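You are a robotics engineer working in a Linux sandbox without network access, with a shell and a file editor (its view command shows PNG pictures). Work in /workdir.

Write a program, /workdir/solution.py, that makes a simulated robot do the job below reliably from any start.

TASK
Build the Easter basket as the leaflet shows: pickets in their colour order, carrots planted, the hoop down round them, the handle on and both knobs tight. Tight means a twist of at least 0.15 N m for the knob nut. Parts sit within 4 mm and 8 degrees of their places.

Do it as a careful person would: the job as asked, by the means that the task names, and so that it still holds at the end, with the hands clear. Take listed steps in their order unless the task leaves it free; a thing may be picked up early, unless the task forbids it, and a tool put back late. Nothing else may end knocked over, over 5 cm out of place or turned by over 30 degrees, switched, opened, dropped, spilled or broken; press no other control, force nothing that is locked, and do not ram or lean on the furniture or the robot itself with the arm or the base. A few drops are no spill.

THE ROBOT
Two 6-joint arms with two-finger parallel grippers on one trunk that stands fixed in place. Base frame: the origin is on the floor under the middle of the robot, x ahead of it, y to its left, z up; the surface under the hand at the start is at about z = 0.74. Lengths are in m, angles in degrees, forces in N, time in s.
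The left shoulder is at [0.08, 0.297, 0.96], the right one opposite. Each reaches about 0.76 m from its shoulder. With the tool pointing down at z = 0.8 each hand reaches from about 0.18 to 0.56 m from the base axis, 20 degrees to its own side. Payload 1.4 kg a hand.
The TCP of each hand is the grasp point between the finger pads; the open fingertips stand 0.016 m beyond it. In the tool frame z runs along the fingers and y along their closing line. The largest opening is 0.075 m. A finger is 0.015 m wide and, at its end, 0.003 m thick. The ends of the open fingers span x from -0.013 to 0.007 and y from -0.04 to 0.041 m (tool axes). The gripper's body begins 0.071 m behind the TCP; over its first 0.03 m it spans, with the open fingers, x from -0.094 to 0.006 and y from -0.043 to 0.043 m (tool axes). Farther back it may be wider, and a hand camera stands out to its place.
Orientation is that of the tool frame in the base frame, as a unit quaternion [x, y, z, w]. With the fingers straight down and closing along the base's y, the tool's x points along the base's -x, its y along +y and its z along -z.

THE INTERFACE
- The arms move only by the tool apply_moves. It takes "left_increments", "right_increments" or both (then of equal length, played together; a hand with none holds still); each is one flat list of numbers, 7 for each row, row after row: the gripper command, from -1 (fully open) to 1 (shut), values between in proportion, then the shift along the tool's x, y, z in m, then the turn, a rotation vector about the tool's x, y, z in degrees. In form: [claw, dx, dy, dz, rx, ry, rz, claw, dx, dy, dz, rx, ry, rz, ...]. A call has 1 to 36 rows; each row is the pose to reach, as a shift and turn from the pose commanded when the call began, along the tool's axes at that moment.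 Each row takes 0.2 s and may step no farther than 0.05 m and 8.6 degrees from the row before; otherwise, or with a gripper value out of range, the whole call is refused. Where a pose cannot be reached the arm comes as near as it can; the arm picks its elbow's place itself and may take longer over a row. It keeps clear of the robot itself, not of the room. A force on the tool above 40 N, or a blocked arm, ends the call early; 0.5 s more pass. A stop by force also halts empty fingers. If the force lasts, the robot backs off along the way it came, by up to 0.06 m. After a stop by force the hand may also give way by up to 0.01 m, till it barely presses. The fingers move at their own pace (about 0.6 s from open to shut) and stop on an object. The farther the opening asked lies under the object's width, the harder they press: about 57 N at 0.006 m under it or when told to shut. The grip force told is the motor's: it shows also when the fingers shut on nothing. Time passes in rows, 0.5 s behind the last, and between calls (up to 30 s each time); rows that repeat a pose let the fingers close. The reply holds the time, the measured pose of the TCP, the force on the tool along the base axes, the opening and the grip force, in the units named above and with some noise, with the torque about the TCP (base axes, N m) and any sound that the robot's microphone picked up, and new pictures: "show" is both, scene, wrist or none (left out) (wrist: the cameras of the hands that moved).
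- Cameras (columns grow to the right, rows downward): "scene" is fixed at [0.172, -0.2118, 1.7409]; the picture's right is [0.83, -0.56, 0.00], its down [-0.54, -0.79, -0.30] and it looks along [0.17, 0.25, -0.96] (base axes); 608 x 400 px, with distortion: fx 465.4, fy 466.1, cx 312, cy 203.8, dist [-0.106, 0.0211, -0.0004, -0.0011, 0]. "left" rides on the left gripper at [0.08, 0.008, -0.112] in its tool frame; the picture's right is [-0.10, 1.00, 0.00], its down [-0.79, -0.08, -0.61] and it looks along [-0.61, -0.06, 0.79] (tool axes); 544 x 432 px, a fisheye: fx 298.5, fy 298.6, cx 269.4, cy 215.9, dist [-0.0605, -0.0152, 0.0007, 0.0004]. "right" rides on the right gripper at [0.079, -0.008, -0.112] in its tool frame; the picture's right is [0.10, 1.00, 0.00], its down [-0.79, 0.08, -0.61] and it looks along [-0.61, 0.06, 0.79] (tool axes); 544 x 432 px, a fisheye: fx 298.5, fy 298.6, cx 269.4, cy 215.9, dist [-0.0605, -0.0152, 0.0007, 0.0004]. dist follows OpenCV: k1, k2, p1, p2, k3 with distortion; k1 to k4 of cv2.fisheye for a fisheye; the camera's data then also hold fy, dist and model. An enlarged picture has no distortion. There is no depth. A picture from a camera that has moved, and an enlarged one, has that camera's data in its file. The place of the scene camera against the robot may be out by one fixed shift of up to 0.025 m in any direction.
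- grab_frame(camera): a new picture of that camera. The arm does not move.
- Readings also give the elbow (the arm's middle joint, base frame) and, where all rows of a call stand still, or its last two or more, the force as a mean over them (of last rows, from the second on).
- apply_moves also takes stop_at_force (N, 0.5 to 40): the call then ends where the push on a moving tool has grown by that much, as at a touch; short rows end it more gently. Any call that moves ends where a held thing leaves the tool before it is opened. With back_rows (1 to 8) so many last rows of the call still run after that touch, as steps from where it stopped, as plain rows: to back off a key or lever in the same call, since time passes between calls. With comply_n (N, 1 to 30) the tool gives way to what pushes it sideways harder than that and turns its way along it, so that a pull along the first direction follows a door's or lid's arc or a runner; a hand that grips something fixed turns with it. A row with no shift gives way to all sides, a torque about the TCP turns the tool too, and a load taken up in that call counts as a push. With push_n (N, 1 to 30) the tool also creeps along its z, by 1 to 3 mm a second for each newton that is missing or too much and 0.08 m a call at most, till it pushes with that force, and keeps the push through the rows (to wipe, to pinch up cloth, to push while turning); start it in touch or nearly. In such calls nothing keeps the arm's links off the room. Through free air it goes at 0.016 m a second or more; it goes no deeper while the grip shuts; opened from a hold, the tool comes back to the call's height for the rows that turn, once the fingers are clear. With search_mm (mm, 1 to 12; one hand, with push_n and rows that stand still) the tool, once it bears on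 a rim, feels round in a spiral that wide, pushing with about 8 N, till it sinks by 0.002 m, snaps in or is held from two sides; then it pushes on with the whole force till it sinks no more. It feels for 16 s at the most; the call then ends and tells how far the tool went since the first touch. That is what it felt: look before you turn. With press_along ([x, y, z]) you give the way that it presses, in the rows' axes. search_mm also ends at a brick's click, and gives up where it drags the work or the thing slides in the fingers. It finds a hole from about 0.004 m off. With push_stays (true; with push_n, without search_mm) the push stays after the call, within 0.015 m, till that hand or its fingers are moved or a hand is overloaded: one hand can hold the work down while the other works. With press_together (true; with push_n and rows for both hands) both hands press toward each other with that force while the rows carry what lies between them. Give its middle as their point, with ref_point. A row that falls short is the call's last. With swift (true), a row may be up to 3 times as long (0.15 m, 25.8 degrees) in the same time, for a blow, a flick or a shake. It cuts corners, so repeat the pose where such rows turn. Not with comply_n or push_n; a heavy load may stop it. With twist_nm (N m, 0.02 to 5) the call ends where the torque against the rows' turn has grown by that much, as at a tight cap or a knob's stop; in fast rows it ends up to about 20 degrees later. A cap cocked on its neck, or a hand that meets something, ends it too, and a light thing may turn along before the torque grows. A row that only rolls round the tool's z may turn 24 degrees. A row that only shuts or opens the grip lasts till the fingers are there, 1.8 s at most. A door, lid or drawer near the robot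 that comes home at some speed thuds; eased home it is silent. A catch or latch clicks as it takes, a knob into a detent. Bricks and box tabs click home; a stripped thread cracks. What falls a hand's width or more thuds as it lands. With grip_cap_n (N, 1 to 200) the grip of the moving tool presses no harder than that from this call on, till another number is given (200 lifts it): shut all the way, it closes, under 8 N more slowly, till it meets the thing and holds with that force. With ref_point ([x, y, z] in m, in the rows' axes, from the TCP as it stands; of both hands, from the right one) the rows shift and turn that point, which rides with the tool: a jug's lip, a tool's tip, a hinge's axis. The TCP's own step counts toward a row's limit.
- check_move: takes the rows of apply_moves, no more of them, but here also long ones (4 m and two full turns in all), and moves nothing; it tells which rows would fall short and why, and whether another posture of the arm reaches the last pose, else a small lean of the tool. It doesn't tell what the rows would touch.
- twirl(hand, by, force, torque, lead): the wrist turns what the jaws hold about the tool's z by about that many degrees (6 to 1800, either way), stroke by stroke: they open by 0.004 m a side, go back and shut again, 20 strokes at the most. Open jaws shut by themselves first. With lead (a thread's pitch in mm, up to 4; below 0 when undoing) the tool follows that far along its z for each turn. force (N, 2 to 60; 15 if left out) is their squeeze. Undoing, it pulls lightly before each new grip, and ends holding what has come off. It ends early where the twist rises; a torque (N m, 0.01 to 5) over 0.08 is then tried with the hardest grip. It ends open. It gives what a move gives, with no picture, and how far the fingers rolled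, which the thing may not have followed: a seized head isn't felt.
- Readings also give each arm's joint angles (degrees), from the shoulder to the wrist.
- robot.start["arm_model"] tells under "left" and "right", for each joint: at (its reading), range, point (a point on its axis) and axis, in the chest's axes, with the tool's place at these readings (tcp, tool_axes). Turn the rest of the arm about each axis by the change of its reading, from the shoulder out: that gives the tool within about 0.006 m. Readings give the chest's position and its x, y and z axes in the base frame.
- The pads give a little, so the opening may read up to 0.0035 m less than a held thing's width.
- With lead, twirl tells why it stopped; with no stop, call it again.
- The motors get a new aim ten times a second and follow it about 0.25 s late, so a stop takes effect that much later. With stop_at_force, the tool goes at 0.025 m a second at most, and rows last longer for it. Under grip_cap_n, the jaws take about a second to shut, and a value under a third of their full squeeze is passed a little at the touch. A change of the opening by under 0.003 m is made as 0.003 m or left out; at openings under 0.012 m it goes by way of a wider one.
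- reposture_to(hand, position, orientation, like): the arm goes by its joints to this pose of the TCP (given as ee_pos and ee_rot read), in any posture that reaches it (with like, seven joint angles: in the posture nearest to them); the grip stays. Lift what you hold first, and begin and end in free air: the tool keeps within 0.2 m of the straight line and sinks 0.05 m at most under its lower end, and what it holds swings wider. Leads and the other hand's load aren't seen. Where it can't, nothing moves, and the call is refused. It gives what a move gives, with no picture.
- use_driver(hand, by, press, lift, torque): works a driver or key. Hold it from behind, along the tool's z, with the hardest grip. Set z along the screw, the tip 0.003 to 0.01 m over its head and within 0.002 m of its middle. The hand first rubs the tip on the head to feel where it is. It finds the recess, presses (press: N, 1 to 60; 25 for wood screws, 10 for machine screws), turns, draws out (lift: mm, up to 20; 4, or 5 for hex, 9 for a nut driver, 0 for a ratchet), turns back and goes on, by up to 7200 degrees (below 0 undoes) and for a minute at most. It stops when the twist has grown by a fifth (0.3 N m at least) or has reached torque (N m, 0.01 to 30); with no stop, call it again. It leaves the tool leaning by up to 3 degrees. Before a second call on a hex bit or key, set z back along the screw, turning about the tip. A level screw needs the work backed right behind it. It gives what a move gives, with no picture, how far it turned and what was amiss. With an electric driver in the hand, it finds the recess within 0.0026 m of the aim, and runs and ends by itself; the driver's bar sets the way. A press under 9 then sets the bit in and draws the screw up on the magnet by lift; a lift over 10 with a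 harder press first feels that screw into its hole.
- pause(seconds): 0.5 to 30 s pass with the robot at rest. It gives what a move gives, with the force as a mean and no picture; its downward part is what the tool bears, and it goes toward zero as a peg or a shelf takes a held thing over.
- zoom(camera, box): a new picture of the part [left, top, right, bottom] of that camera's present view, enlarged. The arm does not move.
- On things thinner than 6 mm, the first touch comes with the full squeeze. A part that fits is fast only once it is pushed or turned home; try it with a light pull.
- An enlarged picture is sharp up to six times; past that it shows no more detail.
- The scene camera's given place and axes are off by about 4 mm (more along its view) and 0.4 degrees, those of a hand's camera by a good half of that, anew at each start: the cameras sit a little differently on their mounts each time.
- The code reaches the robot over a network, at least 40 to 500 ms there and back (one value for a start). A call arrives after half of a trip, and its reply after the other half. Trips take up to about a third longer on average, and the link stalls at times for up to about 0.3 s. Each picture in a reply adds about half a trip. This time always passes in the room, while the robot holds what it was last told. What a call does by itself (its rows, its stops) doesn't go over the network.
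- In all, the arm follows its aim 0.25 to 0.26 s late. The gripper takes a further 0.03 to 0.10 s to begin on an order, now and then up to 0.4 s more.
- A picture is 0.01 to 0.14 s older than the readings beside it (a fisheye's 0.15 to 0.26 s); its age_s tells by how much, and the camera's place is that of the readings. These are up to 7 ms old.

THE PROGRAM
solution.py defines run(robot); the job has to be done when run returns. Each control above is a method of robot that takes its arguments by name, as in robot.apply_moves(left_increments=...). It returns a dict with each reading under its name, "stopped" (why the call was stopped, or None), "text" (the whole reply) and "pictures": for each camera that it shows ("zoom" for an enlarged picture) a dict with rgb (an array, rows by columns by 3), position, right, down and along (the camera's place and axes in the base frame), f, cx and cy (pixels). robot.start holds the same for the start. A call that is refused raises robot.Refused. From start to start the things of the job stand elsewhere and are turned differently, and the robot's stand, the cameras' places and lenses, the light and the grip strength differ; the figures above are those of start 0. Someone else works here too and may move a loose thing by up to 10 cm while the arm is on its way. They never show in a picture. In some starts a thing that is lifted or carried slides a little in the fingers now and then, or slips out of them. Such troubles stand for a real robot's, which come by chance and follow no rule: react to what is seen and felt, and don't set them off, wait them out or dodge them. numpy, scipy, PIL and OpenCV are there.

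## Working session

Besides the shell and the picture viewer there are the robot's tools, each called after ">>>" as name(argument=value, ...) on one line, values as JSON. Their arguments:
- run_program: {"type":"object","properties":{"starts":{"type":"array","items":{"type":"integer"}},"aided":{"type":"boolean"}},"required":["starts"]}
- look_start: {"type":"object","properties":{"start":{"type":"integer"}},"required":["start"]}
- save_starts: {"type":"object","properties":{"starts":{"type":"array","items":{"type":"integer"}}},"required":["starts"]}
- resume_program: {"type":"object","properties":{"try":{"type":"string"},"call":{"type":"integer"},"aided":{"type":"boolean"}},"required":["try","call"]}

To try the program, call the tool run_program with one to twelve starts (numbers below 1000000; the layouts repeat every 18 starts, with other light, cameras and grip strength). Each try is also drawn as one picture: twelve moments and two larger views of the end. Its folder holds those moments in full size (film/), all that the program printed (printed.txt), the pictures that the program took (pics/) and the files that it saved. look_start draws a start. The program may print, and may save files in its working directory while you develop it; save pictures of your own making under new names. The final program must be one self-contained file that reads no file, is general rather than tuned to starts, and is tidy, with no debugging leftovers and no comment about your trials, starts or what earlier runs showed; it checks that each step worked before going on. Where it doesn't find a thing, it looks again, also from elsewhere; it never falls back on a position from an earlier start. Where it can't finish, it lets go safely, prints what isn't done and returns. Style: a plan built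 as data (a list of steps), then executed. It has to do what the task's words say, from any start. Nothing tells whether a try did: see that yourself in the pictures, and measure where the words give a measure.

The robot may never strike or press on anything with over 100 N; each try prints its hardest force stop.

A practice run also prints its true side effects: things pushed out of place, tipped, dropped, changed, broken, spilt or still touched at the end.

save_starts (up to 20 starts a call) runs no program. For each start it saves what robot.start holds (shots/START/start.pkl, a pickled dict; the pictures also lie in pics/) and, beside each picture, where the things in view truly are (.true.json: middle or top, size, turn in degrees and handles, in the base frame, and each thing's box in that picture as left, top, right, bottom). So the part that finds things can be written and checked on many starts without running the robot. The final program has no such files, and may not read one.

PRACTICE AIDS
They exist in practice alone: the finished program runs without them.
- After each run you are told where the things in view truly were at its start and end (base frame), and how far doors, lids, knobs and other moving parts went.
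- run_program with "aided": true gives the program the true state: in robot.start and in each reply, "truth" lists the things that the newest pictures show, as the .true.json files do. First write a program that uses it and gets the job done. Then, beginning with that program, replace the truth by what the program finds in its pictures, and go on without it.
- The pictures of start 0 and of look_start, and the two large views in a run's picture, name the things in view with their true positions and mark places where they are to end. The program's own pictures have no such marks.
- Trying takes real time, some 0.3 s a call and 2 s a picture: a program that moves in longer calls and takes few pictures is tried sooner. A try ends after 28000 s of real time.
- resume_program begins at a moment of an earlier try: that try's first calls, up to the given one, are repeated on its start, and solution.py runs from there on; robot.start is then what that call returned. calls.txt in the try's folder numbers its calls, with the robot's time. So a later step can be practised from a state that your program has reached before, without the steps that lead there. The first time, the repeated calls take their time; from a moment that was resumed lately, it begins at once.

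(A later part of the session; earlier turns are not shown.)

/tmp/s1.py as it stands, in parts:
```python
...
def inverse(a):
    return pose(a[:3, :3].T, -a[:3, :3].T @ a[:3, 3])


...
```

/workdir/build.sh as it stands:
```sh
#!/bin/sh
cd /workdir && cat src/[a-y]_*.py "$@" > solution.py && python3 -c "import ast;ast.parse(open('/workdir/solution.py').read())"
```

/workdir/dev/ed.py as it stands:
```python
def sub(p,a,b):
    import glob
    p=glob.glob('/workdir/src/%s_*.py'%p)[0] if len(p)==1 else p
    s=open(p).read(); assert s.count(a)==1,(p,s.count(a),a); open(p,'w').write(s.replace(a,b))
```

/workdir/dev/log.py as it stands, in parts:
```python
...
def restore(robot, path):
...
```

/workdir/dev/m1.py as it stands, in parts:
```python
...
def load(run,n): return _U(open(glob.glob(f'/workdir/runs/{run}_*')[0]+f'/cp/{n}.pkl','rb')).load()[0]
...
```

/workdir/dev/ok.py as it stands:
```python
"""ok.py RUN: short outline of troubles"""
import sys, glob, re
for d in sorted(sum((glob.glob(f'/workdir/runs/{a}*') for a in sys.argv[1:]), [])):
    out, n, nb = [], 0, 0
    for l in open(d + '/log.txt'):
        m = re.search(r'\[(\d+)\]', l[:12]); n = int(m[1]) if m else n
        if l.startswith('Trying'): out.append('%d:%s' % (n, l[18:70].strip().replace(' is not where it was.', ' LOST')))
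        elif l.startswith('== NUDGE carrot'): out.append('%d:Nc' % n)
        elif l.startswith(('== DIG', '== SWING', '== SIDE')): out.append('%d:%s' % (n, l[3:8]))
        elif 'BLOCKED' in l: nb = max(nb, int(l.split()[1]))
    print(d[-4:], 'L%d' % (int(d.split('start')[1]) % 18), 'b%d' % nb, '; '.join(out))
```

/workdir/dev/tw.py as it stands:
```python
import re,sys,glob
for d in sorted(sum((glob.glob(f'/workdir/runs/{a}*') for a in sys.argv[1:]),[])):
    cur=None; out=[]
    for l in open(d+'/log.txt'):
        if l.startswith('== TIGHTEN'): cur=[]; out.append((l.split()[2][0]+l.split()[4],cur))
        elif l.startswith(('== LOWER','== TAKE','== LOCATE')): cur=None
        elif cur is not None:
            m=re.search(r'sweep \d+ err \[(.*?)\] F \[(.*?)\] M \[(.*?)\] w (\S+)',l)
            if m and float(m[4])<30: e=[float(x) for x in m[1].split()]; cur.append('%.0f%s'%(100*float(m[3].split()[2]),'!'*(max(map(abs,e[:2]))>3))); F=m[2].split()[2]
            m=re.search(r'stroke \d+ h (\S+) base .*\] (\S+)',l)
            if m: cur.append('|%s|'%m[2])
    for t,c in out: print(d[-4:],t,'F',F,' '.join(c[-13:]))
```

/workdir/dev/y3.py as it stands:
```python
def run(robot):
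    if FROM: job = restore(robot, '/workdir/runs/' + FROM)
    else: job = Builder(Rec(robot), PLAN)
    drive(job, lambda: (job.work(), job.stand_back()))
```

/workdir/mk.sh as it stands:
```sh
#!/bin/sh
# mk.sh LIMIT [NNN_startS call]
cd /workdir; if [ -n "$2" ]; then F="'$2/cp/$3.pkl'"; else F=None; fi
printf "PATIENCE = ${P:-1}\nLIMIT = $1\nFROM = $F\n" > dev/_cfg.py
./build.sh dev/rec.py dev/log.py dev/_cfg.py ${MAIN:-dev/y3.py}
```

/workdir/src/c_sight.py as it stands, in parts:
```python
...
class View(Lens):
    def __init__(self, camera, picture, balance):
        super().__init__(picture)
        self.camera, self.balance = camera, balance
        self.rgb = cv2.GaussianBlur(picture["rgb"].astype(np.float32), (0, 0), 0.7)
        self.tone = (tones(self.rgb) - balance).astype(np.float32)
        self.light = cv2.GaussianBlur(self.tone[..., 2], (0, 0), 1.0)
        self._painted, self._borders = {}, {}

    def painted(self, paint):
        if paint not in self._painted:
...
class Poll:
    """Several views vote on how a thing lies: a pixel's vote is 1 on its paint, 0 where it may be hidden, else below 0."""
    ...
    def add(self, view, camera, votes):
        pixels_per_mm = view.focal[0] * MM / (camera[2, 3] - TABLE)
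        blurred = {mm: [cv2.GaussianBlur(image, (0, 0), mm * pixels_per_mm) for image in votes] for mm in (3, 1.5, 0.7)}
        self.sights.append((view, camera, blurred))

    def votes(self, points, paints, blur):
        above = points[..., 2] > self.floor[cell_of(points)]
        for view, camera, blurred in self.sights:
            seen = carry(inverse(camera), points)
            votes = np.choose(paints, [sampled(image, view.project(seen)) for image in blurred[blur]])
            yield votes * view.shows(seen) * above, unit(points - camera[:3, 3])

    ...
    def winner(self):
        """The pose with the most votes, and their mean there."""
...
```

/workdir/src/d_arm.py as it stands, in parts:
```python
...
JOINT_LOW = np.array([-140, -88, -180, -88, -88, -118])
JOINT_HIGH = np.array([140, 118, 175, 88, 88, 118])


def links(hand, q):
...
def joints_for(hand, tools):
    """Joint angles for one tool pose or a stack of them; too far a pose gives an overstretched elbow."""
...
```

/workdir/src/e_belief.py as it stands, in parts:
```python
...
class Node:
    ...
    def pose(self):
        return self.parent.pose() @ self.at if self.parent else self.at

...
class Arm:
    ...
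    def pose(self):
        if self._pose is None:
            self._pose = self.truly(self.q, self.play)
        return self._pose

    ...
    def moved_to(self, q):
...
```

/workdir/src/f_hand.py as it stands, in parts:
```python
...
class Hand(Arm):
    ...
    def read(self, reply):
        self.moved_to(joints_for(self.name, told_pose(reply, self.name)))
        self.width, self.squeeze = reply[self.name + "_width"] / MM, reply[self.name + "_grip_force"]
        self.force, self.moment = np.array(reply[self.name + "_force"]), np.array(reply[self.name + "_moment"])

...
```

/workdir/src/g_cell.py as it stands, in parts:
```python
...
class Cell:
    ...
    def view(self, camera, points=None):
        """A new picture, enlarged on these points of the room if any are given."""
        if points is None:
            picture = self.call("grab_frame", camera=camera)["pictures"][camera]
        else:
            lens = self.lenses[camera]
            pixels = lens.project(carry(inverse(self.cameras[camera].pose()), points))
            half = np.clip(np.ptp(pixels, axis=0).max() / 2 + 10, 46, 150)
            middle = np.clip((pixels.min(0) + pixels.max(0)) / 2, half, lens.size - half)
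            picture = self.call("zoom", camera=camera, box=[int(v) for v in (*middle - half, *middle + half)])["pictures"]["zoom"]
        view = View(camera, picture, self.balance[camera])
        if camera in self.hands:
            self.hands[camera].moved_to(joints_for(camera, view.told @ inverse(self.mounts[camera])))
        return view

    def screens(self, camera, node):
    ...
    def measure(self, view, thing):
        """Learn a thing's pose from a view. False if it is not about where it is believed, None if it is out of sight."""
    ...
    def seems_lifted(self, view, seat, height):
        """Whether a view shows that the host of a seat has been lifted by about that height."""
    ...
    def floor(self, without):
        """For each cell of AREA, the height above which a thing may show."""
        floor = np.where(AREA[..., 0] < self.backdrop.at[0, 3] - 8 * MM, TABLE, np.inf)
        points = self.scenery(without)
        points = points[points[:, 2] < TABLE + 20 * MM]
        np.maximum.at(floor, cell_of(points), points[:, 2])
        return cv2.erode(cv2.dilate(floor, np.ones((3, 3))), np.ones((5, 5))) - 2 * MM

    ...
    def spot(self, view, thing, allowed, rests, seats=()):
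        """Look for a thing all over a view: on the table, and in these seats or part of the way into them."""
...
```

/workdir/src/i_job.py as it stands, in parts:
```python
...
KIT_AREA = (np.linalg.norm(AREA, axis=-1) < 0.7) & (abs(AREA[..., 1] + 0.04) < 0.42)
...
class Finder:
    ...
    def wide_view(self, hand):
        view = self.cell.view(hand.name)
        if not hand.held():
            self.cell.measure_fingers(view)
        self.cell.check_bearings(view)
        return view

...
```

```bash
cd /workdir && cat > /tmp/e6.py <<'EOF'
import sys
sys.path.insert(0,'dev')
from ed import sub
sub('c', '''        self._painted, self._borders = {}, {}

''', '''        self.steady, self._painted, self._borders = True, {}, {}

    def shows(self, points, border=3):
        """A picture from a swaying hand tells nothing, since it is older than the readings that go with it."""
        return super().shows(points, border) & self.steady

''')
sub('g', '''            self.hands[camera].moved_to(joints_for(camera, view.told @ inverse(self.mounts[camera])))
''', '''            self.hands[camera].moved_to(joints_for(camera, view.told @ inverse(self.mounts[camera])))
            view.steady = bool(self.hands[camera].q[2] > STEADY_ELBOW)
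''')
sub('d', '''JOINT_HIGH = np.array([140, 118, 175, 88, 88, 118])
''', '''JOINT_HIGH = np.array([140, 118, 175, 88, 88, 118])
STEADY_ELBOW = 31.5  # An arm that is straighter than this sways about its aim.
''')
EOF
python3 /tmp/e6.py; sed -n 300,412p src/c_sight.py; cat dev/q2.py | head -20
```

```text
    return max((follow(view, shape, s, guess, spread, others) for s in starts), key=lambda fit: fit.share)


# ---------------------------------------------------------------- searching the table

GRID = 4 * MM
AREA = np.stack(np.meshgrid(np.arange(0.12, 0.78, GRID), np.arange(-0.52, 0.46, GRID), indexing="ij"), -1)


def cell_of(points):
    """The indices into AREA of these points."""
    index = np.rint((points[..., :2] - AREA[0, 0]) / GRID).astype(int)
    return tuple(np.clip(index[..., k], 0, AREA.shape[k] - 1) for k in (0, 1))


def stencil(kind, rest):
    """Points on a resting thing's paint and points just round it, with the weight of each."""
    rng, skin = np.random.default_rng(0), kind.shape.skin
    on = carry(rest, skin[np.min([s.distance(skin) for s in kind.shape.solids if s.paint == kind.paint], 0) < 0.1 * MM])
    round_it = rng.uniform(on.min(0) - 12 * MM, on.max(0) + 12 * MM, (1500, 3))
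    round_it[:, 2] = np.median(on[:, 2])
    apart = cKDTree(on[:, :2]).query(round_it[:, :2])[0]
    on, round_it = rng.permutation(on)[:70], round_it[(apart > 7 * MM) & (apart < 12 * MM)][:50]
    return np.vstack([on, round_it]), np.r_[np.full(len(on), 1 / len(on)), np.full(len(round_it), -1 / len(round_it))]


def likely_poses(view, camera, paint, kind, rests, allowed, count=4):
    """Where in the allowed part of AREA the paint in a view best suits a thing that lies in one of these ways."""
    paint = paint * view.streaks() if kind.paint == "white" else paint
    mask, back, margin = cv2.GaussianBlur(paint, (0, 0), 1.2), inverse(camera), 32

    @functools.lru_cache(maxsize=None)
    def layer(level):
        points = carry(back, np.dstack([AREA, np.full(allowed.shape, TABLE + level * GRID)]))
        return np.pad(sampled(mask, view.project(points)) * view.shows(points), margin)

    best, poses, which = np.zeros(allowed.shape, np.float32), [], np.zeros(allowed.shape, int)
    for rest in rests:
        points, weights = stencil(kind, rest)
        period = 360 / len(kind.variants) if abs(rest[2, 2]) > 0.999 else 360
        for yaw in np.arange(0, period, 6 * MM / np.linalg.norm(points[:, :2], axis=1).max() / DEG):
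            score = np.zeros_like(best)
            for (i, j, level), weight in zip(np.rint(carry(about("z", yaw), points) / GRID).astype(int), weights):
                score += float(weight) * layer(level)[margin + i:, margin + j:][:best.shape[0], :best.shape[1]]
            which[score > best], best = len(poses), np.maximum(best, score)
            poses.append(about("z", yaw) @ rest)
    best, found = best * allowed, []
    while len(found) < count and best.max() > 0.3:
        peak = np.unravel_index(best.argmax(), best.shape)
        found.append(shift(*AREA[peak], TABLE) @ poses[which[peak]])
        best[np.linalg.norm(AREA - AREA[peak], axis=-1) < 20 * MM] = 0
    return found


class Poll:
    """Several views vote on how a thing lies: a pixel's vote is 1 on its paint, 0 where it may be hidden, else below 0."""

    def __init__(self, kind, floor):
        self.kind, self.floor, self.sights, rng = kind, floor, [], np.random.default_rng(0)
        faces = np.vstack([solid.faces for solid in kind.shape.solids]) - kind.shape.middle
        paints = np.array([kind.paints.index(solid.paint) for solid in kind.shape.solids for _ in solid.faces])
        normals = np.cross(faces[:, 1] - faces[:, 0], faces[:, 2] - faces[:, 0])
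        areas = np.cumsum(np.linalg.norm(normals, axis=1))
        chosen = rng.permutation(np.searchsorted(areas, np.linspace(0, areas[-1], 400, endpoint=False)))
        self.points = (rng.dirichlet((1, 1, 1), len(chosen))[..., None] * faces[chosen]).sum(1)
        self.normals, self.paints = unit(normals[chosen]), paints[chosen]

    def add(self, view, camera, votes):
        pixels_per_mm = view.focal[0] * MM / (camera[2, 3] - TABLE)
        blurred = {mm: [cv2.GaussianBlur(image, (0, 0), mm * pixels_per_mm) for image in votes] for mm in (3, 1.5, 0.7)}
        self.sights.append((view, camera, blurred))

    def votes(self, points, paints, blur):
        above = points[..., 2] > self.floor[cell_of(points)]
        for view, camera, blurred in self.sights:
            seen = carry(inverse(camera), points)
            votes = np.choose(paints, [sampled(image, view.project(seen)) for image in blurred[blur]])
            yield votes * view.shows(seen) * above, unit(points - camera[:3, 3])

    def tally(self, turns, places, blur, count):
        """The votes that the thing's silhouettes gather at each of these poses, and the most that they could."""
        points = self.points[:count] @ turns.transpose(0, 2, 1) + places[:, None]
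        normals = self.normals[:count] @ turns.transpose(0, 2, 1)
        areas = [(votes, abs((normals * rays).sum(-1))) for votes, rays in self.votes(points, self.paints[:count], blur)]
        return sum((votes * area).mean(1) for votes, area in areas), sum(area.mean(1) for _, area in areas)

    def gathered(self, at):
        return self.tally(at[None, :3, :3], carry(at, [self.kind.shape.middle]), 0.7, None)[0][0]

    def winner(self):
        """The pose with the most votes, and their mean there."""
        rng = np.random.default_rng(0)
        cells = np.concatenate([np.dstack([AREA, np.full(AREA.shape[:2], TABLE + z)]) for z in np.arange(0.002, 0.2, GRID)])
        votes = sum(votes for votes, _ in self.votes(cells, self.paints.max(), 1.5))
        cells = cells.reshape(-1, 3)[np.argsort(-votes, None)[:len(self.kind.shape.skin)]]
        turns = Rotation.random(30000, random_state=0).as_matrix()
        anchors = rng.choice(self.points[self.paints == self.paints.max()], len(turns))
        places = rng.choice(cells, len(turns)) - (turns @ anchors[..., None])[..., 0]
        for blur, rivals, count, stride in ((3, 300, 50, 8 * MM), (1.5, 40, 120, 4 * MM), (0.7, 6, 400, 2 * MM)):
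            kept = np.argsort(-self.tally(turns, places, blur, count)[0])[:rivals]
            turns = np.vstack([turns[kept], turns[kept] * (1, -1, -1)])
            places, scores = np.vstack([places[kept]] * 2), np.full(2 * rivals, -np.inf)
            for _ in range(int(200 / blur)):
                shifts, spins = rng.normal(size=(2, len(turns), 3)) * stride * rng.uniform(size=(2, len(turns), 1)) ** 2
                spins[:, 2] *= 4 if self.kind.shape.size < SMALL else 1
                tried = turns @ Rotation.from_rotvec(spins * 3 / self.kind.shape.size).as_matrix(), places + shifts
                gathered = self.tally(*tried, blur, count)[0]
                better = gathered > scores
                turns[better], places[better], scores[better] = tried[0][better], tried[1][better], gathered[better]
        scores, most = self.tally(turns, places, blur, count)
        best = np.argmax(scores * (1 + 0.01 * turns[:, 2, 2]))
        return pose(turns[best], places[best]) @ shift(*-self.kind.shape.middle), scores[best] / most[best]
import sys, os; os.makedirs('/tmp/q', exist_ok=True); os.chdir('/tmp/q')
exec(open('/workdir/solution.py').read()); P=builtins.print
class R: start = {}; Refused = Exception
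def why(job, th, seat, tag):
    G=th.kind.grasps; V=th.kind.variants
    for h in job.hands:
        c=reach_costs(h,[seat],G,V)[0]; cl=job.cell.cloud(h,th); out=[]
        for g in range(len(G)):
            vs=[v for v in range(len(V)) if np.isfinite(c[g,v])]
            if vs:
                cs=[c[g,v]+crowding(job.cell,h,th,seat,G[g],V[v],cl) for v in vs]
                out.append('%d%s:%.1f'%(g,'*'*G[g].rough,min(cs)))
        P('  ',tag,h.name,' '.join(out))
for f in sys.argv[1:]:
    job = restore(R, '/workdir/runs/' + f); b = job.base
    k=min(job.undone()); todo=[g for g in job.seats[k] if g not in job.fitted]
    g,th=job.next_part(todo)
    P(f,'base',b.pose()[:2,3],'%.0f'%yaw_of(b.pose()),th.name,th.pose()[:3,3],'in',th.parent and th.parent.name,'goal',g.pose()[:3,3], [(t.name,t.pose()[:2,3].round(2).tolist(),round(yaw_of(t.pose()))) for t in job.loose[1:3]])
    if th.parent in job.hands:
        h=th.parent; gr=copy.copy(h.grasp); gr.at=inverse(th.at); P('  held', (gap(h.grasp.at, gr.at)/U6).round(1), 'slack now', h.slack(h.pose()))
```

```bash
cd /workdir && P=12 ./mk.sh 99 && cat > /tmp/q32.py <<'EOF'
exec(open('/workdir/dev/q2.py').read().split('def why')[0])
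job = restore(R, '/workdir/runs/076_start2081/cp/331.pkl')
f = open('/workdir/runs/076_start2081/rec.pkl', 'rb')
for n in range(337): m, kw, r = pickle.load(f)
class Fake:
    Refused = Exception; n = 336
    def grab_frame(s, **k): return r
job.cell.robot = Fake(); Fake.last = r
h = job.hands[0]
v = job.wide_view(h)
P('steady', v.steady, h.q, [job.cell.measure(v, t) for t in job.loose])
t = job.loose[5]; t.found = False
P(job.cell.spot(v, t, KIT_AREA, t.kind.rests, []))
poll = Poll(t.kind, job.cell.floor(t)); poll.add(v, job.cell.cameras['left'].pose(), job.cell.votes(v, t)); P(poll.winner()[1])
P(job.cell.seems_lifted(v, job.rack_slots[0], 0.02))
EOF
python3 /tmp/q32.py 2>&1 | tail; cp src/*.py bak/ctx18a/
```

```text
steady False [  2.102  73.88   22.273  86.245 -38.832 -82.545] [None, None, None, None, None, None, None]
False
0.0
False
```

>>> run_program(starts=[2097,2099,2073,2075,2083,2087])

```text
start 2097: the program ran to its end; ended at 1981 s after 1019 calls; force stops 0; side effects: none; picture: runs/077_start2097/film.png
truly, at the start (base frame, m): basket base middle [0.551, 0.002, 0.816], turned 164.0 degrees; pink picket middle [0.594, 0.229, 0.791], turned -93.0 degrees; yellow picket middle [0.547, 0.179, 0.791], turned -93.0 degrees; blue picket middle [0.506, 0.233, 0.791], turned -93.0 degrees; lilac picket middle [0.638, 0.227, 0.791], turned -93.0 degrees; lilac picket middle [0.591, 0.177, 0.791], turned -93.0 degrees; blue picket middle [0.55, 0.231, 0.791], turned -93.0 degrees; yellow picket middle [0.503, 0.181, 0.791], turned -93.0 degrees; pink picket middle [0.635, 0.175, 0.791], turned -93.0 degrees; felt carrot middle [0.387, 0.233, 0.798], turned -105.0 degrees; felt carrot middle [0.372, 0.178, 0.798], turned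 -105.0 degrees; felt carrot middle [0.358, 0.124, 0.798], turned -105.0 degrees; basket hoop middle [0.586, -0.237, 0.747], turned 77.0 degrees; basket handle middle [0.385, -0.017, 0.757], turned -96.0 degrees; knob nut middle [0.412, -0.232, 0.752], turned 147.0 degrees; knob nut middle [0.294, -0.177, 0.752], turned -81.0 degrees
truly, at the end (base frame, m): basket base middle [0.49, -0.153, 0.816], turned -84.0 degrees; pink picket middle [0.441, -0.112, 0.791], turned -84.0 degrees; yellow picket middle [0.445, -0.142, 0.791], turned -84.0 degrees; blue picket middle [0.528, -0.133, 0.791], turned 96.0 degrees; lilac picket middle [0.452, -0.204, 0.791], turned -84.0 degrees; lilac picket middle [0.525, -0.102, 0.791], turned 96.0 degrees; blue picket middle [0.448, -0.173, 0.791], turned -84.0 degrees; yellow picket middle [0.532, -0.164, 0.791], turned 96.0 degrees; pink picket middle [0.535, -0.195, 0.791], turned 96.0 degrees; felt carrot middle [0.485, -0.113, 0.798], turned 38.0 degrees; felt carrot middle [0.49, -0.153, 0.798], turned 63.0 degrees; felt carrot middle [0.494, -0.193, 0.798], turned 79.0 degrees; basket hoop middle [0.489, -0.153, 0.811], turned 96.0 degrees; basket handle middle [0.49, -0.153, 0.892], turned 96.0 degrees; knob nut middle [0.498, -0.231, 0.894], turned -138.0 degrees; knob nut middle [0.481, -0.076, 0.894], turned 170.0 degrees
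fitted 15 calls 1019 real 2344 busy 2045

start 2099: the program ran to its end; ended at 1805 s after 926 calls; force stops 0; side effects: none; picture: runs/077_start2099/film.png
truly, at the start (base frame, m): basket base middle [0.522, 0.031, 0.816], turned -166.0 degrees; pink picket middle [0.533, 0.219, 0.791], turned -82.0 degrees; yellow picket middle [0.498, 0.161, 0.791], turned -82.0 degrees; blue picket middle [0.446, 0.206, 0.791], turned -82.0 degrees; lilac picket middle [0.577, 0.226, 0.791], turned -82.0 degrees; lilac picket middle [0.541, 0.168, 0.791], turned -82.0 degrees; blue picket middle [0.49, 0.213, 0.791], turned -82.0 degrees; yellow picket middle [0.454, 0.155, 0.791], turned -82.0 degrees; pink picket middle [0.585, 0.174, 0.791], turned -82.0 degrees; felt carrot middle [0.355, 0.256, 0.798], turned -90.0 degrees; felt carrot middle [0.355, 0.2, 0.798], turned -90.0 degrees; felt carrot middle [0.355, 0.144, 0.798], turned -90.0 degrees; basket hoop middle [0.475, -0.178, 0.747], turned 111.0 degrees; basket handle middle [0.333, -0.176, 0.757], turned 94.0 degrees; knob nut middle [0.618, -0.199, 0.752], turned 157.0 degrees; knob nut middle [0.311, 0.076, 0.752], turned -145.0 degrees
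truly, at the end (base frame, m): basket base middle [0.43, -0.153, 0.816], turned -99.0 degrees; pink picket middle [0.397, -0.1, 0.791], turned -99.0 degrees; yellow picket middle [0.467, -0.175, 0.791], turned -99.0 degrees; blue picket middle [0.384, -0.161, 0.791], turned -99.0 degrees; lilac picket middle [0.48, -0.114, 0.791], turned -99.0 degrees; lilac picket middle [0.379, -0.192, 0.791], turned -99.0 degrees; blue picket middle [0.475, -0.145, 0.791], turned -99.0 degrees; yellow picket middle [0.392, -0.131, 0.791], turned -99.0 degrees; pink picket middle [0.462, -0.206, 0.791], turned 81.0 degrees; felt carrot middle [0.423, -0.192, 0.798], turned -39.0 degrees; felt carrot middle [0.436, -0.113, 0.798], turned -159.0 degrees; felt carrot middle [0.429, -0.153, 0.798], turned 67.0 degrees; basket hoop middle [0.43, -0.153, 0.811], turned 80.0 degrees; basket handle middle [0.43, -0.153, 0.892], turned 80.0 degrees; knob nut middle [0.442, -0.076, 0.894], turned 174.0 degrees; knob nut middle [0.417, -0.23, 0.894], turned 82.0 degrees
fitted 15 calls 926 real 2099 busy 1841

start 2073: the program ran to its end; ended at 1422 s after 807 calls; force stops 0; side effects: none; picture: runs/077_start2073/film.png
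truly, at the start (base frame, m): basket base middle [0.428, -0.063, 0.816], turned -88.0 degrees; pink picket middle [0.467, 0.14, 0.791], turned -99.0 degrees; yellow picket middle [0.415, 0.095, 0.791], turned -99.0 degrees; blue picket middle [0.38, 0.153, 0.791], turned -99.0 degrees; lilac picket middle [0.51, 0.133, 0.791], turned -99.0 degrees; lilac picket middle [0.459, 0.089, 0.791], turned -99.0 degrees; blue picket middle [0.423, 0.147, 0.791], turned -99.0 degrees; yellow picket middle [0.372, 0.102, 0.791], turned -99.0 degrees; pink picket middle [0.502, 0.082, 0.791], turned -99.0 degrees; felt carrot middle [0.262, 0.07, 0.798], turned -95.0 degrees; felt carrot middle [0.258, 0.015, 0.798], turned -95.0 degrees; felt carrot middle [0.253, -0.041, 0.798], turned -95.0 degrees; basket hoop middle [0.461, -0.304, 0.747], turned 125.0 degrees; basket handle middle [0.208, 0.219, 0.757], turned -89.0 degrees; knob nut middle [0.529, -0.163, 0.752], turned -40.0 degrees; knob nut middle [0.226, -0.172, 0.752], turned 103.0 degrees
truly, at the end (base frame, m): basket base middle [0.366, -0.114, 0.816], turned 23.0 degrees; pink picket middle [0.338, -0.169, 0.791], turned 23.0 degrees; yellow picket middle [0.364, -0.069, 0.792], turned 23.0 degrees; blue picket middle [0.396, -0.148, 0.791], turned 23.0 degrees; lilac picket middle [0.425, -0.135, 0.791], turned 23.0 degrees; lilac picket middle [0.306, -0.092, 0.791], turned 23.0 degrees; blue picket middle [0.335, -0.08, 0.791], turned 23.0 degrees; yellow picket middle [0.367, -0.157, 0.791], turned 23.0 degrees; pink picket middle [0.392, -0.058, 0.792], turned -157.0 degrees; felt carrot middle [0.366, -0.114, 0.798], turned -54.0 degrees; felt carrot middle [0.329, -0.128, 0.798], turned -54.0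 degrees; felt carrot middle [0.403, -0.098, 0.798], turned 67.0 degrees; basket hoop middle [0.365, -0.114, 0.811], turned -157.0 degrees; basket handle middle [0.365, -0.114, 0.892], turned 23.0 degrees; knob nut middle [0.438, -0.084, 0.894], turned 2.0 degrees; knob nut middle [0.294, -0.144, 0.894], turned -152.0 degrees
fitted 15 calls 807 real 1621 busy 1409

start 2075: the program ran to its end; ended at 338 s after 173 calls; force stops 0; side effects: none; picture: runs/077_start2075/film.png
truly, at the start (base frame, m): basket base middle [0.408, 0.045, 0.816], turned 169.0 degrees; pink picket middle [0.416, 0.228, 0.791], turned -91.0 degrees; yellow picket middle [0.371, 0.177, 0.791], turned -91.0 degrees; blue picket middle [0.328, 0.23, 0.791], turned -91.0 degrees; lilac picket middle [0.46, 0.228, 0.791], turned -91.0 degrees; lilac picket middle [0.415, 0.176, 0.791], turned -91.0 degrees; blue picket middle [0.372, 0.229, 0.791], turned -91.0 degrees; yellow picket middle [0.327, 0.178, 0.791], turned -91.0 degrees; pink picket middle [0.459, 0.176, 0.791], turned -91.0 degrees; felt carrot middle [0.256, 0.259, 0.798], turned -92.0 degrees; felt carrot middle [0.254, 0.203, 0.798], turned -92.0 degrees; felt carrot middle [0.253, 0.147, 0.798], turned -92.0 degrees; basket hoop middle [0.458, -0.19, 0.747], turned 99.0 degrees; basket handle middle [0.216, -0.117, 0.757], turned 104.0 degrees; knob nut middle [0.272, 0.023, 0.752], turned -2.0 degrees; knob nut middle [0.349, -0.157, 0.752], turned -155.0 degrees
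truly, at the end (base frame, m): basket base middle [0.364, 0.037, 0.816], turned 90.0 degrees; pink picket middle [0.409, -0.009, 0.792], turned -90.0 degrees; yellow picket middle [0.416, 0.228, 0.791], turned 89.0 degrees; blue picket middle [0.403, 0.134, 0.762], turned 23.0 degrees; lilac picket middle [0.46, 0.228, 0.791], turned -91.0 degrees; lilac picket middle [0.326, 0.23, 0.792], turned -91.0 degrees; blue picket middle [0.372, 0.229, 0.791], turned -91.0 degrees; yellow picket middle [0.405, 0.022, 0.792], turned 90.0 degrees; pink picket middle [0.459, 0.176, 0.791], turned -91.0 degrees; felt carrot middle [0.256, 0.259, 0.798], turned -92.0 degrees; felt carrot middle [0.254, 0.203, 0.798], turned -92.0 degrees; felt carrot middle [0.253, 0.147, 0.798], turned -92.0 degrees; basket hoop middle [0.458, -0.19, 0.747], turned 99.0 degrees; basket handle middle [0.216, -0.117, 0.757], turned 104.0 degrees; knob nut middle [0.272, 0.023, 0.752], turned -2.0 degrees; knob nut middle [0.349, -0.157, 0.752], turned -155.0 degrees
fitted 2 calls 173 real 326 busy 260

start 2083: the program ran to its end; ended at 489 s after 270 calls; force stops 0; side effects: none; picture: runs/077_start2083/film.png
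truly, at the start (base frame, m): basket base middle [0.513, 0.085, 0.816], turned 90.0 degrees; pink picket middle [0.422, 0.348, 0.791], turned -80.0 degrees; yellow picket middle [0.388, 0.289, 0.791], turned -80.0 degrees; blue picket middle [0.336, 0.333, 0.791], turned -80.0 degrees; lilac picket middle [0.466, 0.355, 0.791], turned -80.0 degrees; lilac picket middle [0.431, 0.296, 0.791], turned -80.0 degrees; blue picket middle [0.379, 0.34, 0.791], turned -80.0 degrees; yellow picket middle [0.345, 0.281, 0.791], turned -80.0 degrees; pink picket middle [0.475, 0.304, 0.791], turned -80.0 degrees; felt carrot middle [0.266, 0.338, 0.798], turned -102.0 degrees; felt carrot middle [0.255, 0.283, 0.798], turned -102.0 degrees; felt carrot middle [0.243, 0.228, 0.798], turned -102.0 degrees; basket hoop middle [0.302, -0.022, 0.747], turned 81.0 degrees; basket handle middle [0.191, -0.047, 0.757], turned -83.0 degrees; knob nut middle [0.376, 0.152, 0.752], turned 85.0 degrees; knob nut middle [0.417, -0.166, 0.752], turned -143.0 degrees
truly, at the end (base frame, m): basket base middle [0.475, 0.14, 0.816], turned 74.0 degrees; pink picket middle [0.504, 0.083, 0.791], turned 74.0 degrees; yellow picket middle [0.514, 0.111, 0.792], turned 74.0 degrees; blue picket middle [0.521, 0.143, 0.792], turned -105.0 degrees; lilac picket middle [0.466, 0.355, 0.791], turned -80.0 degrees; lilac picket middle [0.53, 0.173, 0.792], turned -106.0 degrees; blue picket middle [0.379, 0.34, 0.791], turned -80.0 degrees; yellow picket middle [0.345, 0.281, 0.791], turned -80.0 degrees; pink picket middle [0.475, 0.304, 0.791], turned -80.0 degrees; felt carrot middle [0.464, 0.101, 0.798], turned -17.0 degrees; felt carrot middle [0.485, 0.178, 0.798], turned 119.0 degrees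; felt carrot middle [0.49, 0.137, 0.8], turned -58.0 degrees; basket hoop middle [0.302, -0.022, 0.747], turned 81.0 degrees; basket handle middle [0.191, -0.047, 0.757], turned -83.0 degrees; knob nut middle [0.376, 0.152, 0.752], turned 85.0 degrees; knob nut middle [0.417, -0.166, 0.752], turned -143.0 degrees
fitted 6 calls 270 real 512 busy 402

start 2087: the program ran to its end; ended at 1372 s after 706 calls; force stops 0; side effects: none; picture: runs/077_start2087/film.png
truly, at the start (base frame, m): basket base middle [0.543, 0.13, 0.816], turned 168.0 degrees; pink picket middle [0.561, 0.306, 0.791], turned -98.0 degrees; yellow picket middle [0.51, 0.261, 0.791], turned -98.0 degrees; blue picket middle [0.474, 0.319, 0.791], turned -98.0 degrees; lilac picket middle [0.605, 0.3, 0.791], turned -98.0 degrees; lilac picket middle [0.554, 0.255, 0.791], turned -98.0 degrees; blue picket middle [0.518, 0.313, 0.791], turned -98.0 degrees; yellow picket middle [0.467, 0.267, 0.791], turned -98.0 degrees; pink picket middle [0.597, 0.249, 0.791], turned -98.0 degrees; felt carrot middle [0.357, 0.225, 0.798], turned -87.0 degrees; felt carrot middle [0.36, 0.169, 0.798], turned -87.0 degrees; felt carrot middle [0.363, 0.113, 0.798], turned -87.0 degrees; basket hoop middle [0.503, -0.161, 0.747], turned 0.0 degrees; basket handle middle [0.3, 0.035, 0.757], turned -94.0 degrees; knob nut middle [0.299, -0.124, 0.752], turned 29.0 degrees; knob nut middle [0.622, -0.01, 0.752], turned 65.0 degrees
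truly, at the end (base frame, m): basket base middle [0.394, -0.032, 0.816], turned -96.0 degrees; pink picket middle [0.359, 0.018, 0.791], turned -96.0 degrees; yellow picket middle [0.433, -0.053, 0.791], turned -96.0 degrees; blue picket middle [0.35, -0.043, 0.791], turned -96.0 degrees; lilac picket middle [0.44, 0.009, 0.791], turned -96.0 degrees; lilac picket middle [0.347, -0.074, 0.791], turned -96.0 degrees; blue picket middle [0.437, -0.022, 0.791], turned 84.0 degrees; yellow picket middle [0.355, -0.013, 0.792], turned -96.0 degrees; pink picket middle [0.43, -0.083, 0.791], turned -96.0 degrees; felt carrot middle [0.399, 0.007, 0.798], turned -157.0 degrees; felt carrot middle [0.39, -0.073, 0.798], turned -37.0 degrees; felt carrot middle [0.394, -0.033, 0.798], turned -50.0 degrees; basket hoop middle [0.394, -0.033, 0.811], turned 84.0 degrees; basket handle middle [0.394, -0.032, 0.892], turned -96.0 degrees; knob nut middle [0.282, -0.18, 0.752], turned 43.0 degrees; knob nut middle [0.386, -0.11, 0.894], turned 82.0 degrees
fitted 14 calls 706 real 1778 busy 1163
```

```bash
cd /workdir; python3 dev/ok.py 077 2>&1 | cut -c1-900; python3 dev/tw.py 077 | cut -c1-150
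```

```text
2073 L3 b2 407:SWING
2075 L5 b0 103:left arm stopped: stopped in row 19 (left hand): the; 116:DIG b; 142:DIG b; 171:DIG b; 171:blue picket lies where it cannot be taken.; 171:DIG b; 171:blue picket lies where it cannot be taken.; 171:DIG b; 171:blue picket lies where it cannot be taken.; 171:DIG b; 171:blue picket lies where it cannot be taken.; 171:DIG b; 171:blue picket lies where it cannot be taken.; 171:DIG b; 171:blue picket lies where it cannot be taken.; 171:DIG b; 171:blue picket lies where it cannot be taken.; 171:DIG b; 171:blue picket lies where it cannot be taken.; 171:DIG b; 171:blue picket lies where it cannot be taken.; 171:DIG b; 171:blue picket lies where it cannot be taken.; 171:DIG b; 171:blue picket lies where it cannot be taken.
2083 L13 b14 264:of reach.; 264:oom for the carrot.; 264:oom for the carrot.; 264:oom for the carrot.; 264:oom for the carrot.; 264:oom for the carrot.; 264:oom for the carrot.; 264:oom for the carrot.; 264:oom for the carrot.; 264:oom for the carrot.; 264:oom for the carrot.; 264:oom for the carrot.
2087 L17 b3 532:knob nut LOST; 705:ay to bring the knob nut.; 705:ay to bring the knob nut.; 705:ay to bring the knob nut.; 705:ay to bring the knob nut.; 705:ay to bring the knob nut.; 705:ay to bring the knob nut.; 705:ay to bring the knob nut.; 705:ay to bring the knob nut.; 705:ay to bring the knob nut.; 705:ay to bring the knob nut.; 705:ay to bring the knob nut.; 705:ay to bring the knob nut.
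2097 L9 b1 297:carrot LOST; 299:Nc; 316:Nc
2099 L11 b6 
2073 r5 F 8.2 14 21 12 6 7 |-149.2| 15 18 16 44 |-149.2| 43! |-149.1|
2073 r5 F 8.2 3 |-157.9| 10 7 4 9 5 18 30 34 |-157.9| 46 |-157.8|
2087 r5 F 8.5 7 3 |89.1| 3 8 10 9 5 17 31 |88.6| 39 |88.5|
2097 r10 F 8.8 7 11 |-76.1| 3 5 3 7 7 13 45 |-76.2| 44 |-76.5|
2097 r20 F 8.8 5 9 12 8 12 15 |-79.1| 21 22 56 |-79.1| 39 |-79.0|
2099 r5 F 8.7 8 6 |90.0| 8 6 4 3 10 15 32 |89.9| 41 |89.8|
2099 r5 F 8.7 6 |87.9| 4 10 11 3 9 16 25 37 |87.8| 32 |87.7|
```

```bash
cd /workdir && grep -v " see " runs/077_start2075/log.txt | awk '/FITTED/{n++} n>=2' | cut -c1-190 | head -90
```

```text
FITTED ('yellow picket', array([ 0. ,  0.2,  0. ,  2.4, -0.4]))
CHECKPOINT 89 fitted 2 real 169
== TAKE left blue picket tilt 10 [0.333 0.228 0.746]
[90] t180 r travel [ 0.25 -0.45  1.  ] err [-0.4  0.6  0.4  0.1 -0.3 -0.3] F [0.4 0.  2.1] M [-0.03  0.05  0.04] w 75.0 0.0
[91] t184 l travel [0.334 0.236 0.866] err [ 0.5 -1.2  0.7  0.1  0.  -0.3] F [ 0.2 -0.1  0.3] M [0.05 0.01 0.06] w 19.1 0.0
[93] t185 l glide z125.9 err [ 1.2  1.2 -0.1  0.  -0.1 -0. ] F [ 1.4 -0.3 -1.3] M [ 0.06 -0.02  0.04] w 19.1 0.2
[95] t188 l glide z106.5 err [ 0.8  2.6  0.7 -0.1 -0.2  0.2] F [0.7 0.9 1.5] M [-0.03  0.03 -0.06] w 19.1 0.1
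[97] t190 l glide z88.8 err [0.2 0.8 0.2 0.2 0.1 0.2] F [-1.3  1.   1.4] M [-0.01  0.05 -0.05] w 19.1 0.1
[99] t191 l grip 0  F [-1.   0.   2.3] M [-0.03  0.03 -0.02] w 4.2 57.2
[100] t194 l glide z114.3 err [-0.6  0.  -1.1  0.3  0.1 -0. ] F [ 0.7  0.4 -1.4] M [-0.04  0.    0.01] w 4.2 57.0
== LOWER left blue picket base [0.412 0.049 0.747]
   [103] apply_moves stopped in row 19 (left hand): the held thing left the tool; the commanded pose is now the measured one stopped in row 19 (left hand): the held thing left the tool; the 
Trying again: the left arm stopped: stopped in row 19 (left hand): the held thing left the tool; the commanded pose is now the measured one.
[105] t202 l grip 19  F [-0.8  0.9 -0.3] M [-0.02  0.02 -0.03] w 19.0 0.2
[106] t205 l glide z181.7 err [-1.2 -0.9 -1.8 -0.1 -0.  -0. ] F [-0.5  0.1 -1.8] M [ 0.02 -0.05  0.05] w 19.0 0.0
== LOCATE blue picket [0.413 0.062 0.848]
[107] t206 l glide z198.4 err [ 0.   0.2 -1.9 -0.1  0.  -0. ] F [-0.3  0.  -1.6] M [-0.02 -0.03 -0.03] w 19.0 0.1
[108] t207 l glide z215.0 err [-0.4  0.1 -1.   0.1  0.   0.1] F [-5.2  3.  -2.3] M [-0.05 -0.05 -0.02] w 19.0 0.1
[110] t212 l travel [0.25 0.45 1.  ] err [ 0.6 -1.7 -0.6  0.2 -0.3  0.4] F [1.9 0.7 0. ] M [-0.03 -0.07 -0.02] w 19.0 0.1
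[112] t219 l travel [0.35  0.191 0.97 ] err [-0.4 -1.2 -0.8  0.3 -0.1 -0.1] F [-2.9  0.9 -1. ] M [0.03 0.01 0.05] w 75.0 0.0
[114] t224 l travel [0.35  0.071 0.97 ] err [-0.2  2.2 -0.9 -0.4 -0.1 -0.2] F [-2.7  1.6 -1.6] M [-0.03  0.01 -0.05] w 75.0 0.1
[116] t228 l travel [0.25 0.45 1.  ] err [-0.3  1.2 -0.5 -0.4 -0.3  0.1] F [2.1 1.6 0.8] M [ 0.05 -0.01  0.03] w 75.0 0.0
   found at [0.41  0.131 0.76 ] lean 90 askew low 17.1
CHECKPOINT 116 fitted 2 real 224
== DIG blue picket
== TAKE left lilac picket tilt 10 [0.421 0.174 0.746]
[117] t236 l grip 19  F [1.9 0.6 0. ] M [-0.01 -0.02  0.05] w 19.2 0.0
[118] t241 l travel [0.422 0.182 0.866] err [ 1.1  1.6  0.  -0.2  0.2 -0.3] F [-3.   1.4  0.4] M [0.04 0.04 0.02] w 19.2 0.1
[120] t242 l glide z126.1 err [-1.1  0.4 -0.5  0.1  0.1  0.2] F [-3.4  2.   0.2] M [ 0.01 -0.02 -0.02] w 19.2 0.0
[122] t245 l glide z106.6 err [ 1.1 -0.3  0.7 -0.2 -0.1  0.1] F [-0.2  0.3  1.3] M [-0.02  0.05 -0.02] w 19.2 0.2
[124] t247 l glide z88.9 err [ 0.4 -0.7 -0.3 -0.1 -0.  -0.1] F [0.4 0.7 1.1] M [ 0.01  0.05 -0.06] w 19.2 0.0
[126] t248 l grip 0  F [-0.3  1.6  1.6] M [ 0.    0.04 -0.03] w 4.2 57.4
[127] t251 l glide z114.8 err [ 0.7 -0.4 -1.4 -0.   0.   0.1] F [-1.2  0.7 -1.4] M [-0.05 -0.04  0.03] w 4.2 56.5
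== LOWER left lilac picket picket rack [0.334 0.228 0.746]
[130] t256 l travel [0.334 0.229 0.857] err [-0.2 -2.1  0.4  0.  -0.   0.2] F [ 0.3 -0.4  2.3] M [-0.02  0.03 -0.01] w 4.2 57.3
[132] t261 r travel [0.218 0.044 0.949] err [-5.4 -2.2 -1.8  0.3  0.4 -0.1] F [ 0.9 -0.1  1.5] M [-0.04  0.02  0.04] w 75.0 0.0
[134] t263 l glide z113.9 err [ 1.  -0.6  0.3 -0.1 -0.1  0.1] F [-1.2 -0.6  2. ] M [-0.02  0.04  0.02] w 4.2 56.7
[137] t266 l glide z93.0 err [ 0.2 -0.1 -0.3  0.2  0.  -0.3] F [-0.5  0.4  2.3] M [-0.02  0.02 -0.02] w 4.2 57.1
[138] t267 l glide z85.3 err [ 0.3 -0.3  3.   0.2  0.1 -0. ] F [0.5 0.4 6.1] M [-0.07  0.07  0.02] w 4.2 57.1
   miss [-0.3 -0.1 -0.   0.2 -0. ]
[140] t269 l grip 19  F [ 0.4 -1.  -0.1] M [0.02 0.01 0.03] w 19.1 0.0
[141] t272 l glide z125.5 err [-1.3 -1.6 -1.5  0.   0.1 -0. ] F [-0.4 -0.8 -2.1] M [-0.03 -0.03  0.05] w 19.1 0.1
CHECKPOINT 142 fitted 2 real 268
== DIG blue picket
== TAKE left yellow picket tilt 0 [0.377 0.175 0.746]
[143] t277 r travel [ 0.25 -0.45  1.  ] err [-2.5 -0.6  1.5  0.7  0.  -0.1] F [-2.3  1.4 -1.7] M [-0.06  0.04 -0.06] w 75.0 0.0
[145] t286 l travel [0.377 0.175 0.867] err [-1.4 -1.7 -0.3 -0.  -0.   0.3] F [-2.4 -0.3 -0.3] M [-0.01  0.   -0.04] w 19.1 0.1
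[147] t288 l glide z126.9 err [ 1.   0.  -0.9 -0.2  0.1 -0. ] F [ 4.3 -2.1 -0.5] M [ 0.06  0.07 -0.02] w 19.1 0.0
[149] t290 l glide z106.9 err [ 0.2  0.3 -0.3  0.   0.1 -0.1] F [ 2.6 -1.4  1.2] M [0.09 0.03 0.04] w 19.1 0.0
[151] t292 l glide z89.0 err [ 0.2  0.7  0.3  0.1  0.1 -0.2] F [ 0.8 -0.3  0.7] M [ 0.    0.06 -0.07] w 19.1 0.1
[153] t294 l grip 0  F [-0.8  0.4  2.3] M [ 0.03  0.06 -0.02] w 4.2 56.8
== RIGHT yellow picket [-0.2 -0.8  0.   2.9 -0. ]
[154] t295 l glide z88.9 err [-0.6  0.   0.1  0.  -0.1 -0.1] F [-3.   0.4  0.3] M [ 0.05 -0.08  0.  ] w 4.2 56.8
[155] t298 l glide z115.7 err [ 0.1  0.  -0.5 -0.1 -0.  -0. ] F [ 0.6 -0.1 -1.1] M [-0.03 -0.03 -0.02] w 4.2 57.2
== LOWER left yellow picket picket rack [0.422 0.226 0.746]
[159] t309 l travel [0.422 0.226 0.858] err [ 0.2 -0.5  0.2 -0.  -0.1 -0.2] F [2.3 0.1 0.7] M [0.01 0.02 0.  ] w 4.2 57.4
[161] t314 r travel [0.262 0.079 0.949] err [-7.8 -5.  -6.8  0.1  1.  -0.6] F [-1.3 -2.2 -1.2] M [0.01 0.05 0.04] w 75.0 0.0
[163] t316 l glide z114.6 err [ 0.1 -0.9 -0.1  0.2  0.1  0.3] F [-0.3 -0.3  0.9] M [ 0.03 -0.02  0.  ] w 4.2 57.1
[166] t318 l glide z94.2 err [ 0.4 -0.3  0.4  0.   0.1  0.1] F [ 0.2 -1.7  1.2] M [0.07 0.05 0.01] w 4.2 57.3
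[167] t320 l glide z86.5 err [-0.6 -0.4  2.3 -0.2 -0.1  0. ] F [ 0.  -0.6  2.5] M [0.03 0.06 0.  ] w 4.2 56.9
   miss [-0.6  0.3 -0.7  0.2 -0. ]
[169] t322 l grip 19  F [-0.3  0.1 -0.2] M [0.   0.01 0.03] w 19.1 0.0
[170] t324 l glide z127.0 err [-0.2 -0.5 -0.9  0.1 -0.   0.1] F [-0.9 -0.3 -1.9] M [-0.03 -0.05  0.  ] w 19.1 0.1
CHECKPOINT 171 fitted 2 real 318
== DIG blue picket
Trying again: the blue picket lies where it cannot be taken.
CHECKPOINT 171 fitted 2 real 318
== DIG blue picket
Trying again: the blue picket lies where it cannot be taken.
CHECKPOINT 171 fitted 2 real 319
== DIG blue picket
Trying again: the blue picket lies where it cannot be taken.
CHECKPOINT 171 fitted 2 real 319
== DIG blue picket
Trying again: the blue picket lies where it cannot be taken.
CHECKPOINT 171 fitted 2 real 319
== DIG blue picket
Trying again: the blue picket lies where it cannot be taken.
CHECKPOINT 171 fitted 2 real 319
== DIG blue picket
Trying again: the blue picket lies where it cannot be taken.
CHECKPOINT 171 fitted 2 real 319
== DIG blue picket
Trying again: the blue picket lies where it cannot be taken.
CHECKPOINT 171 fitted 2 real 320
== DIG blue picket
Trying again: the blue picket lies where it cannot be taken.
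CHECKPOINT 171 fitted 2 real 320
== DIG blue picket
Trying again: the blue picket lies where it cannot be taken.
```

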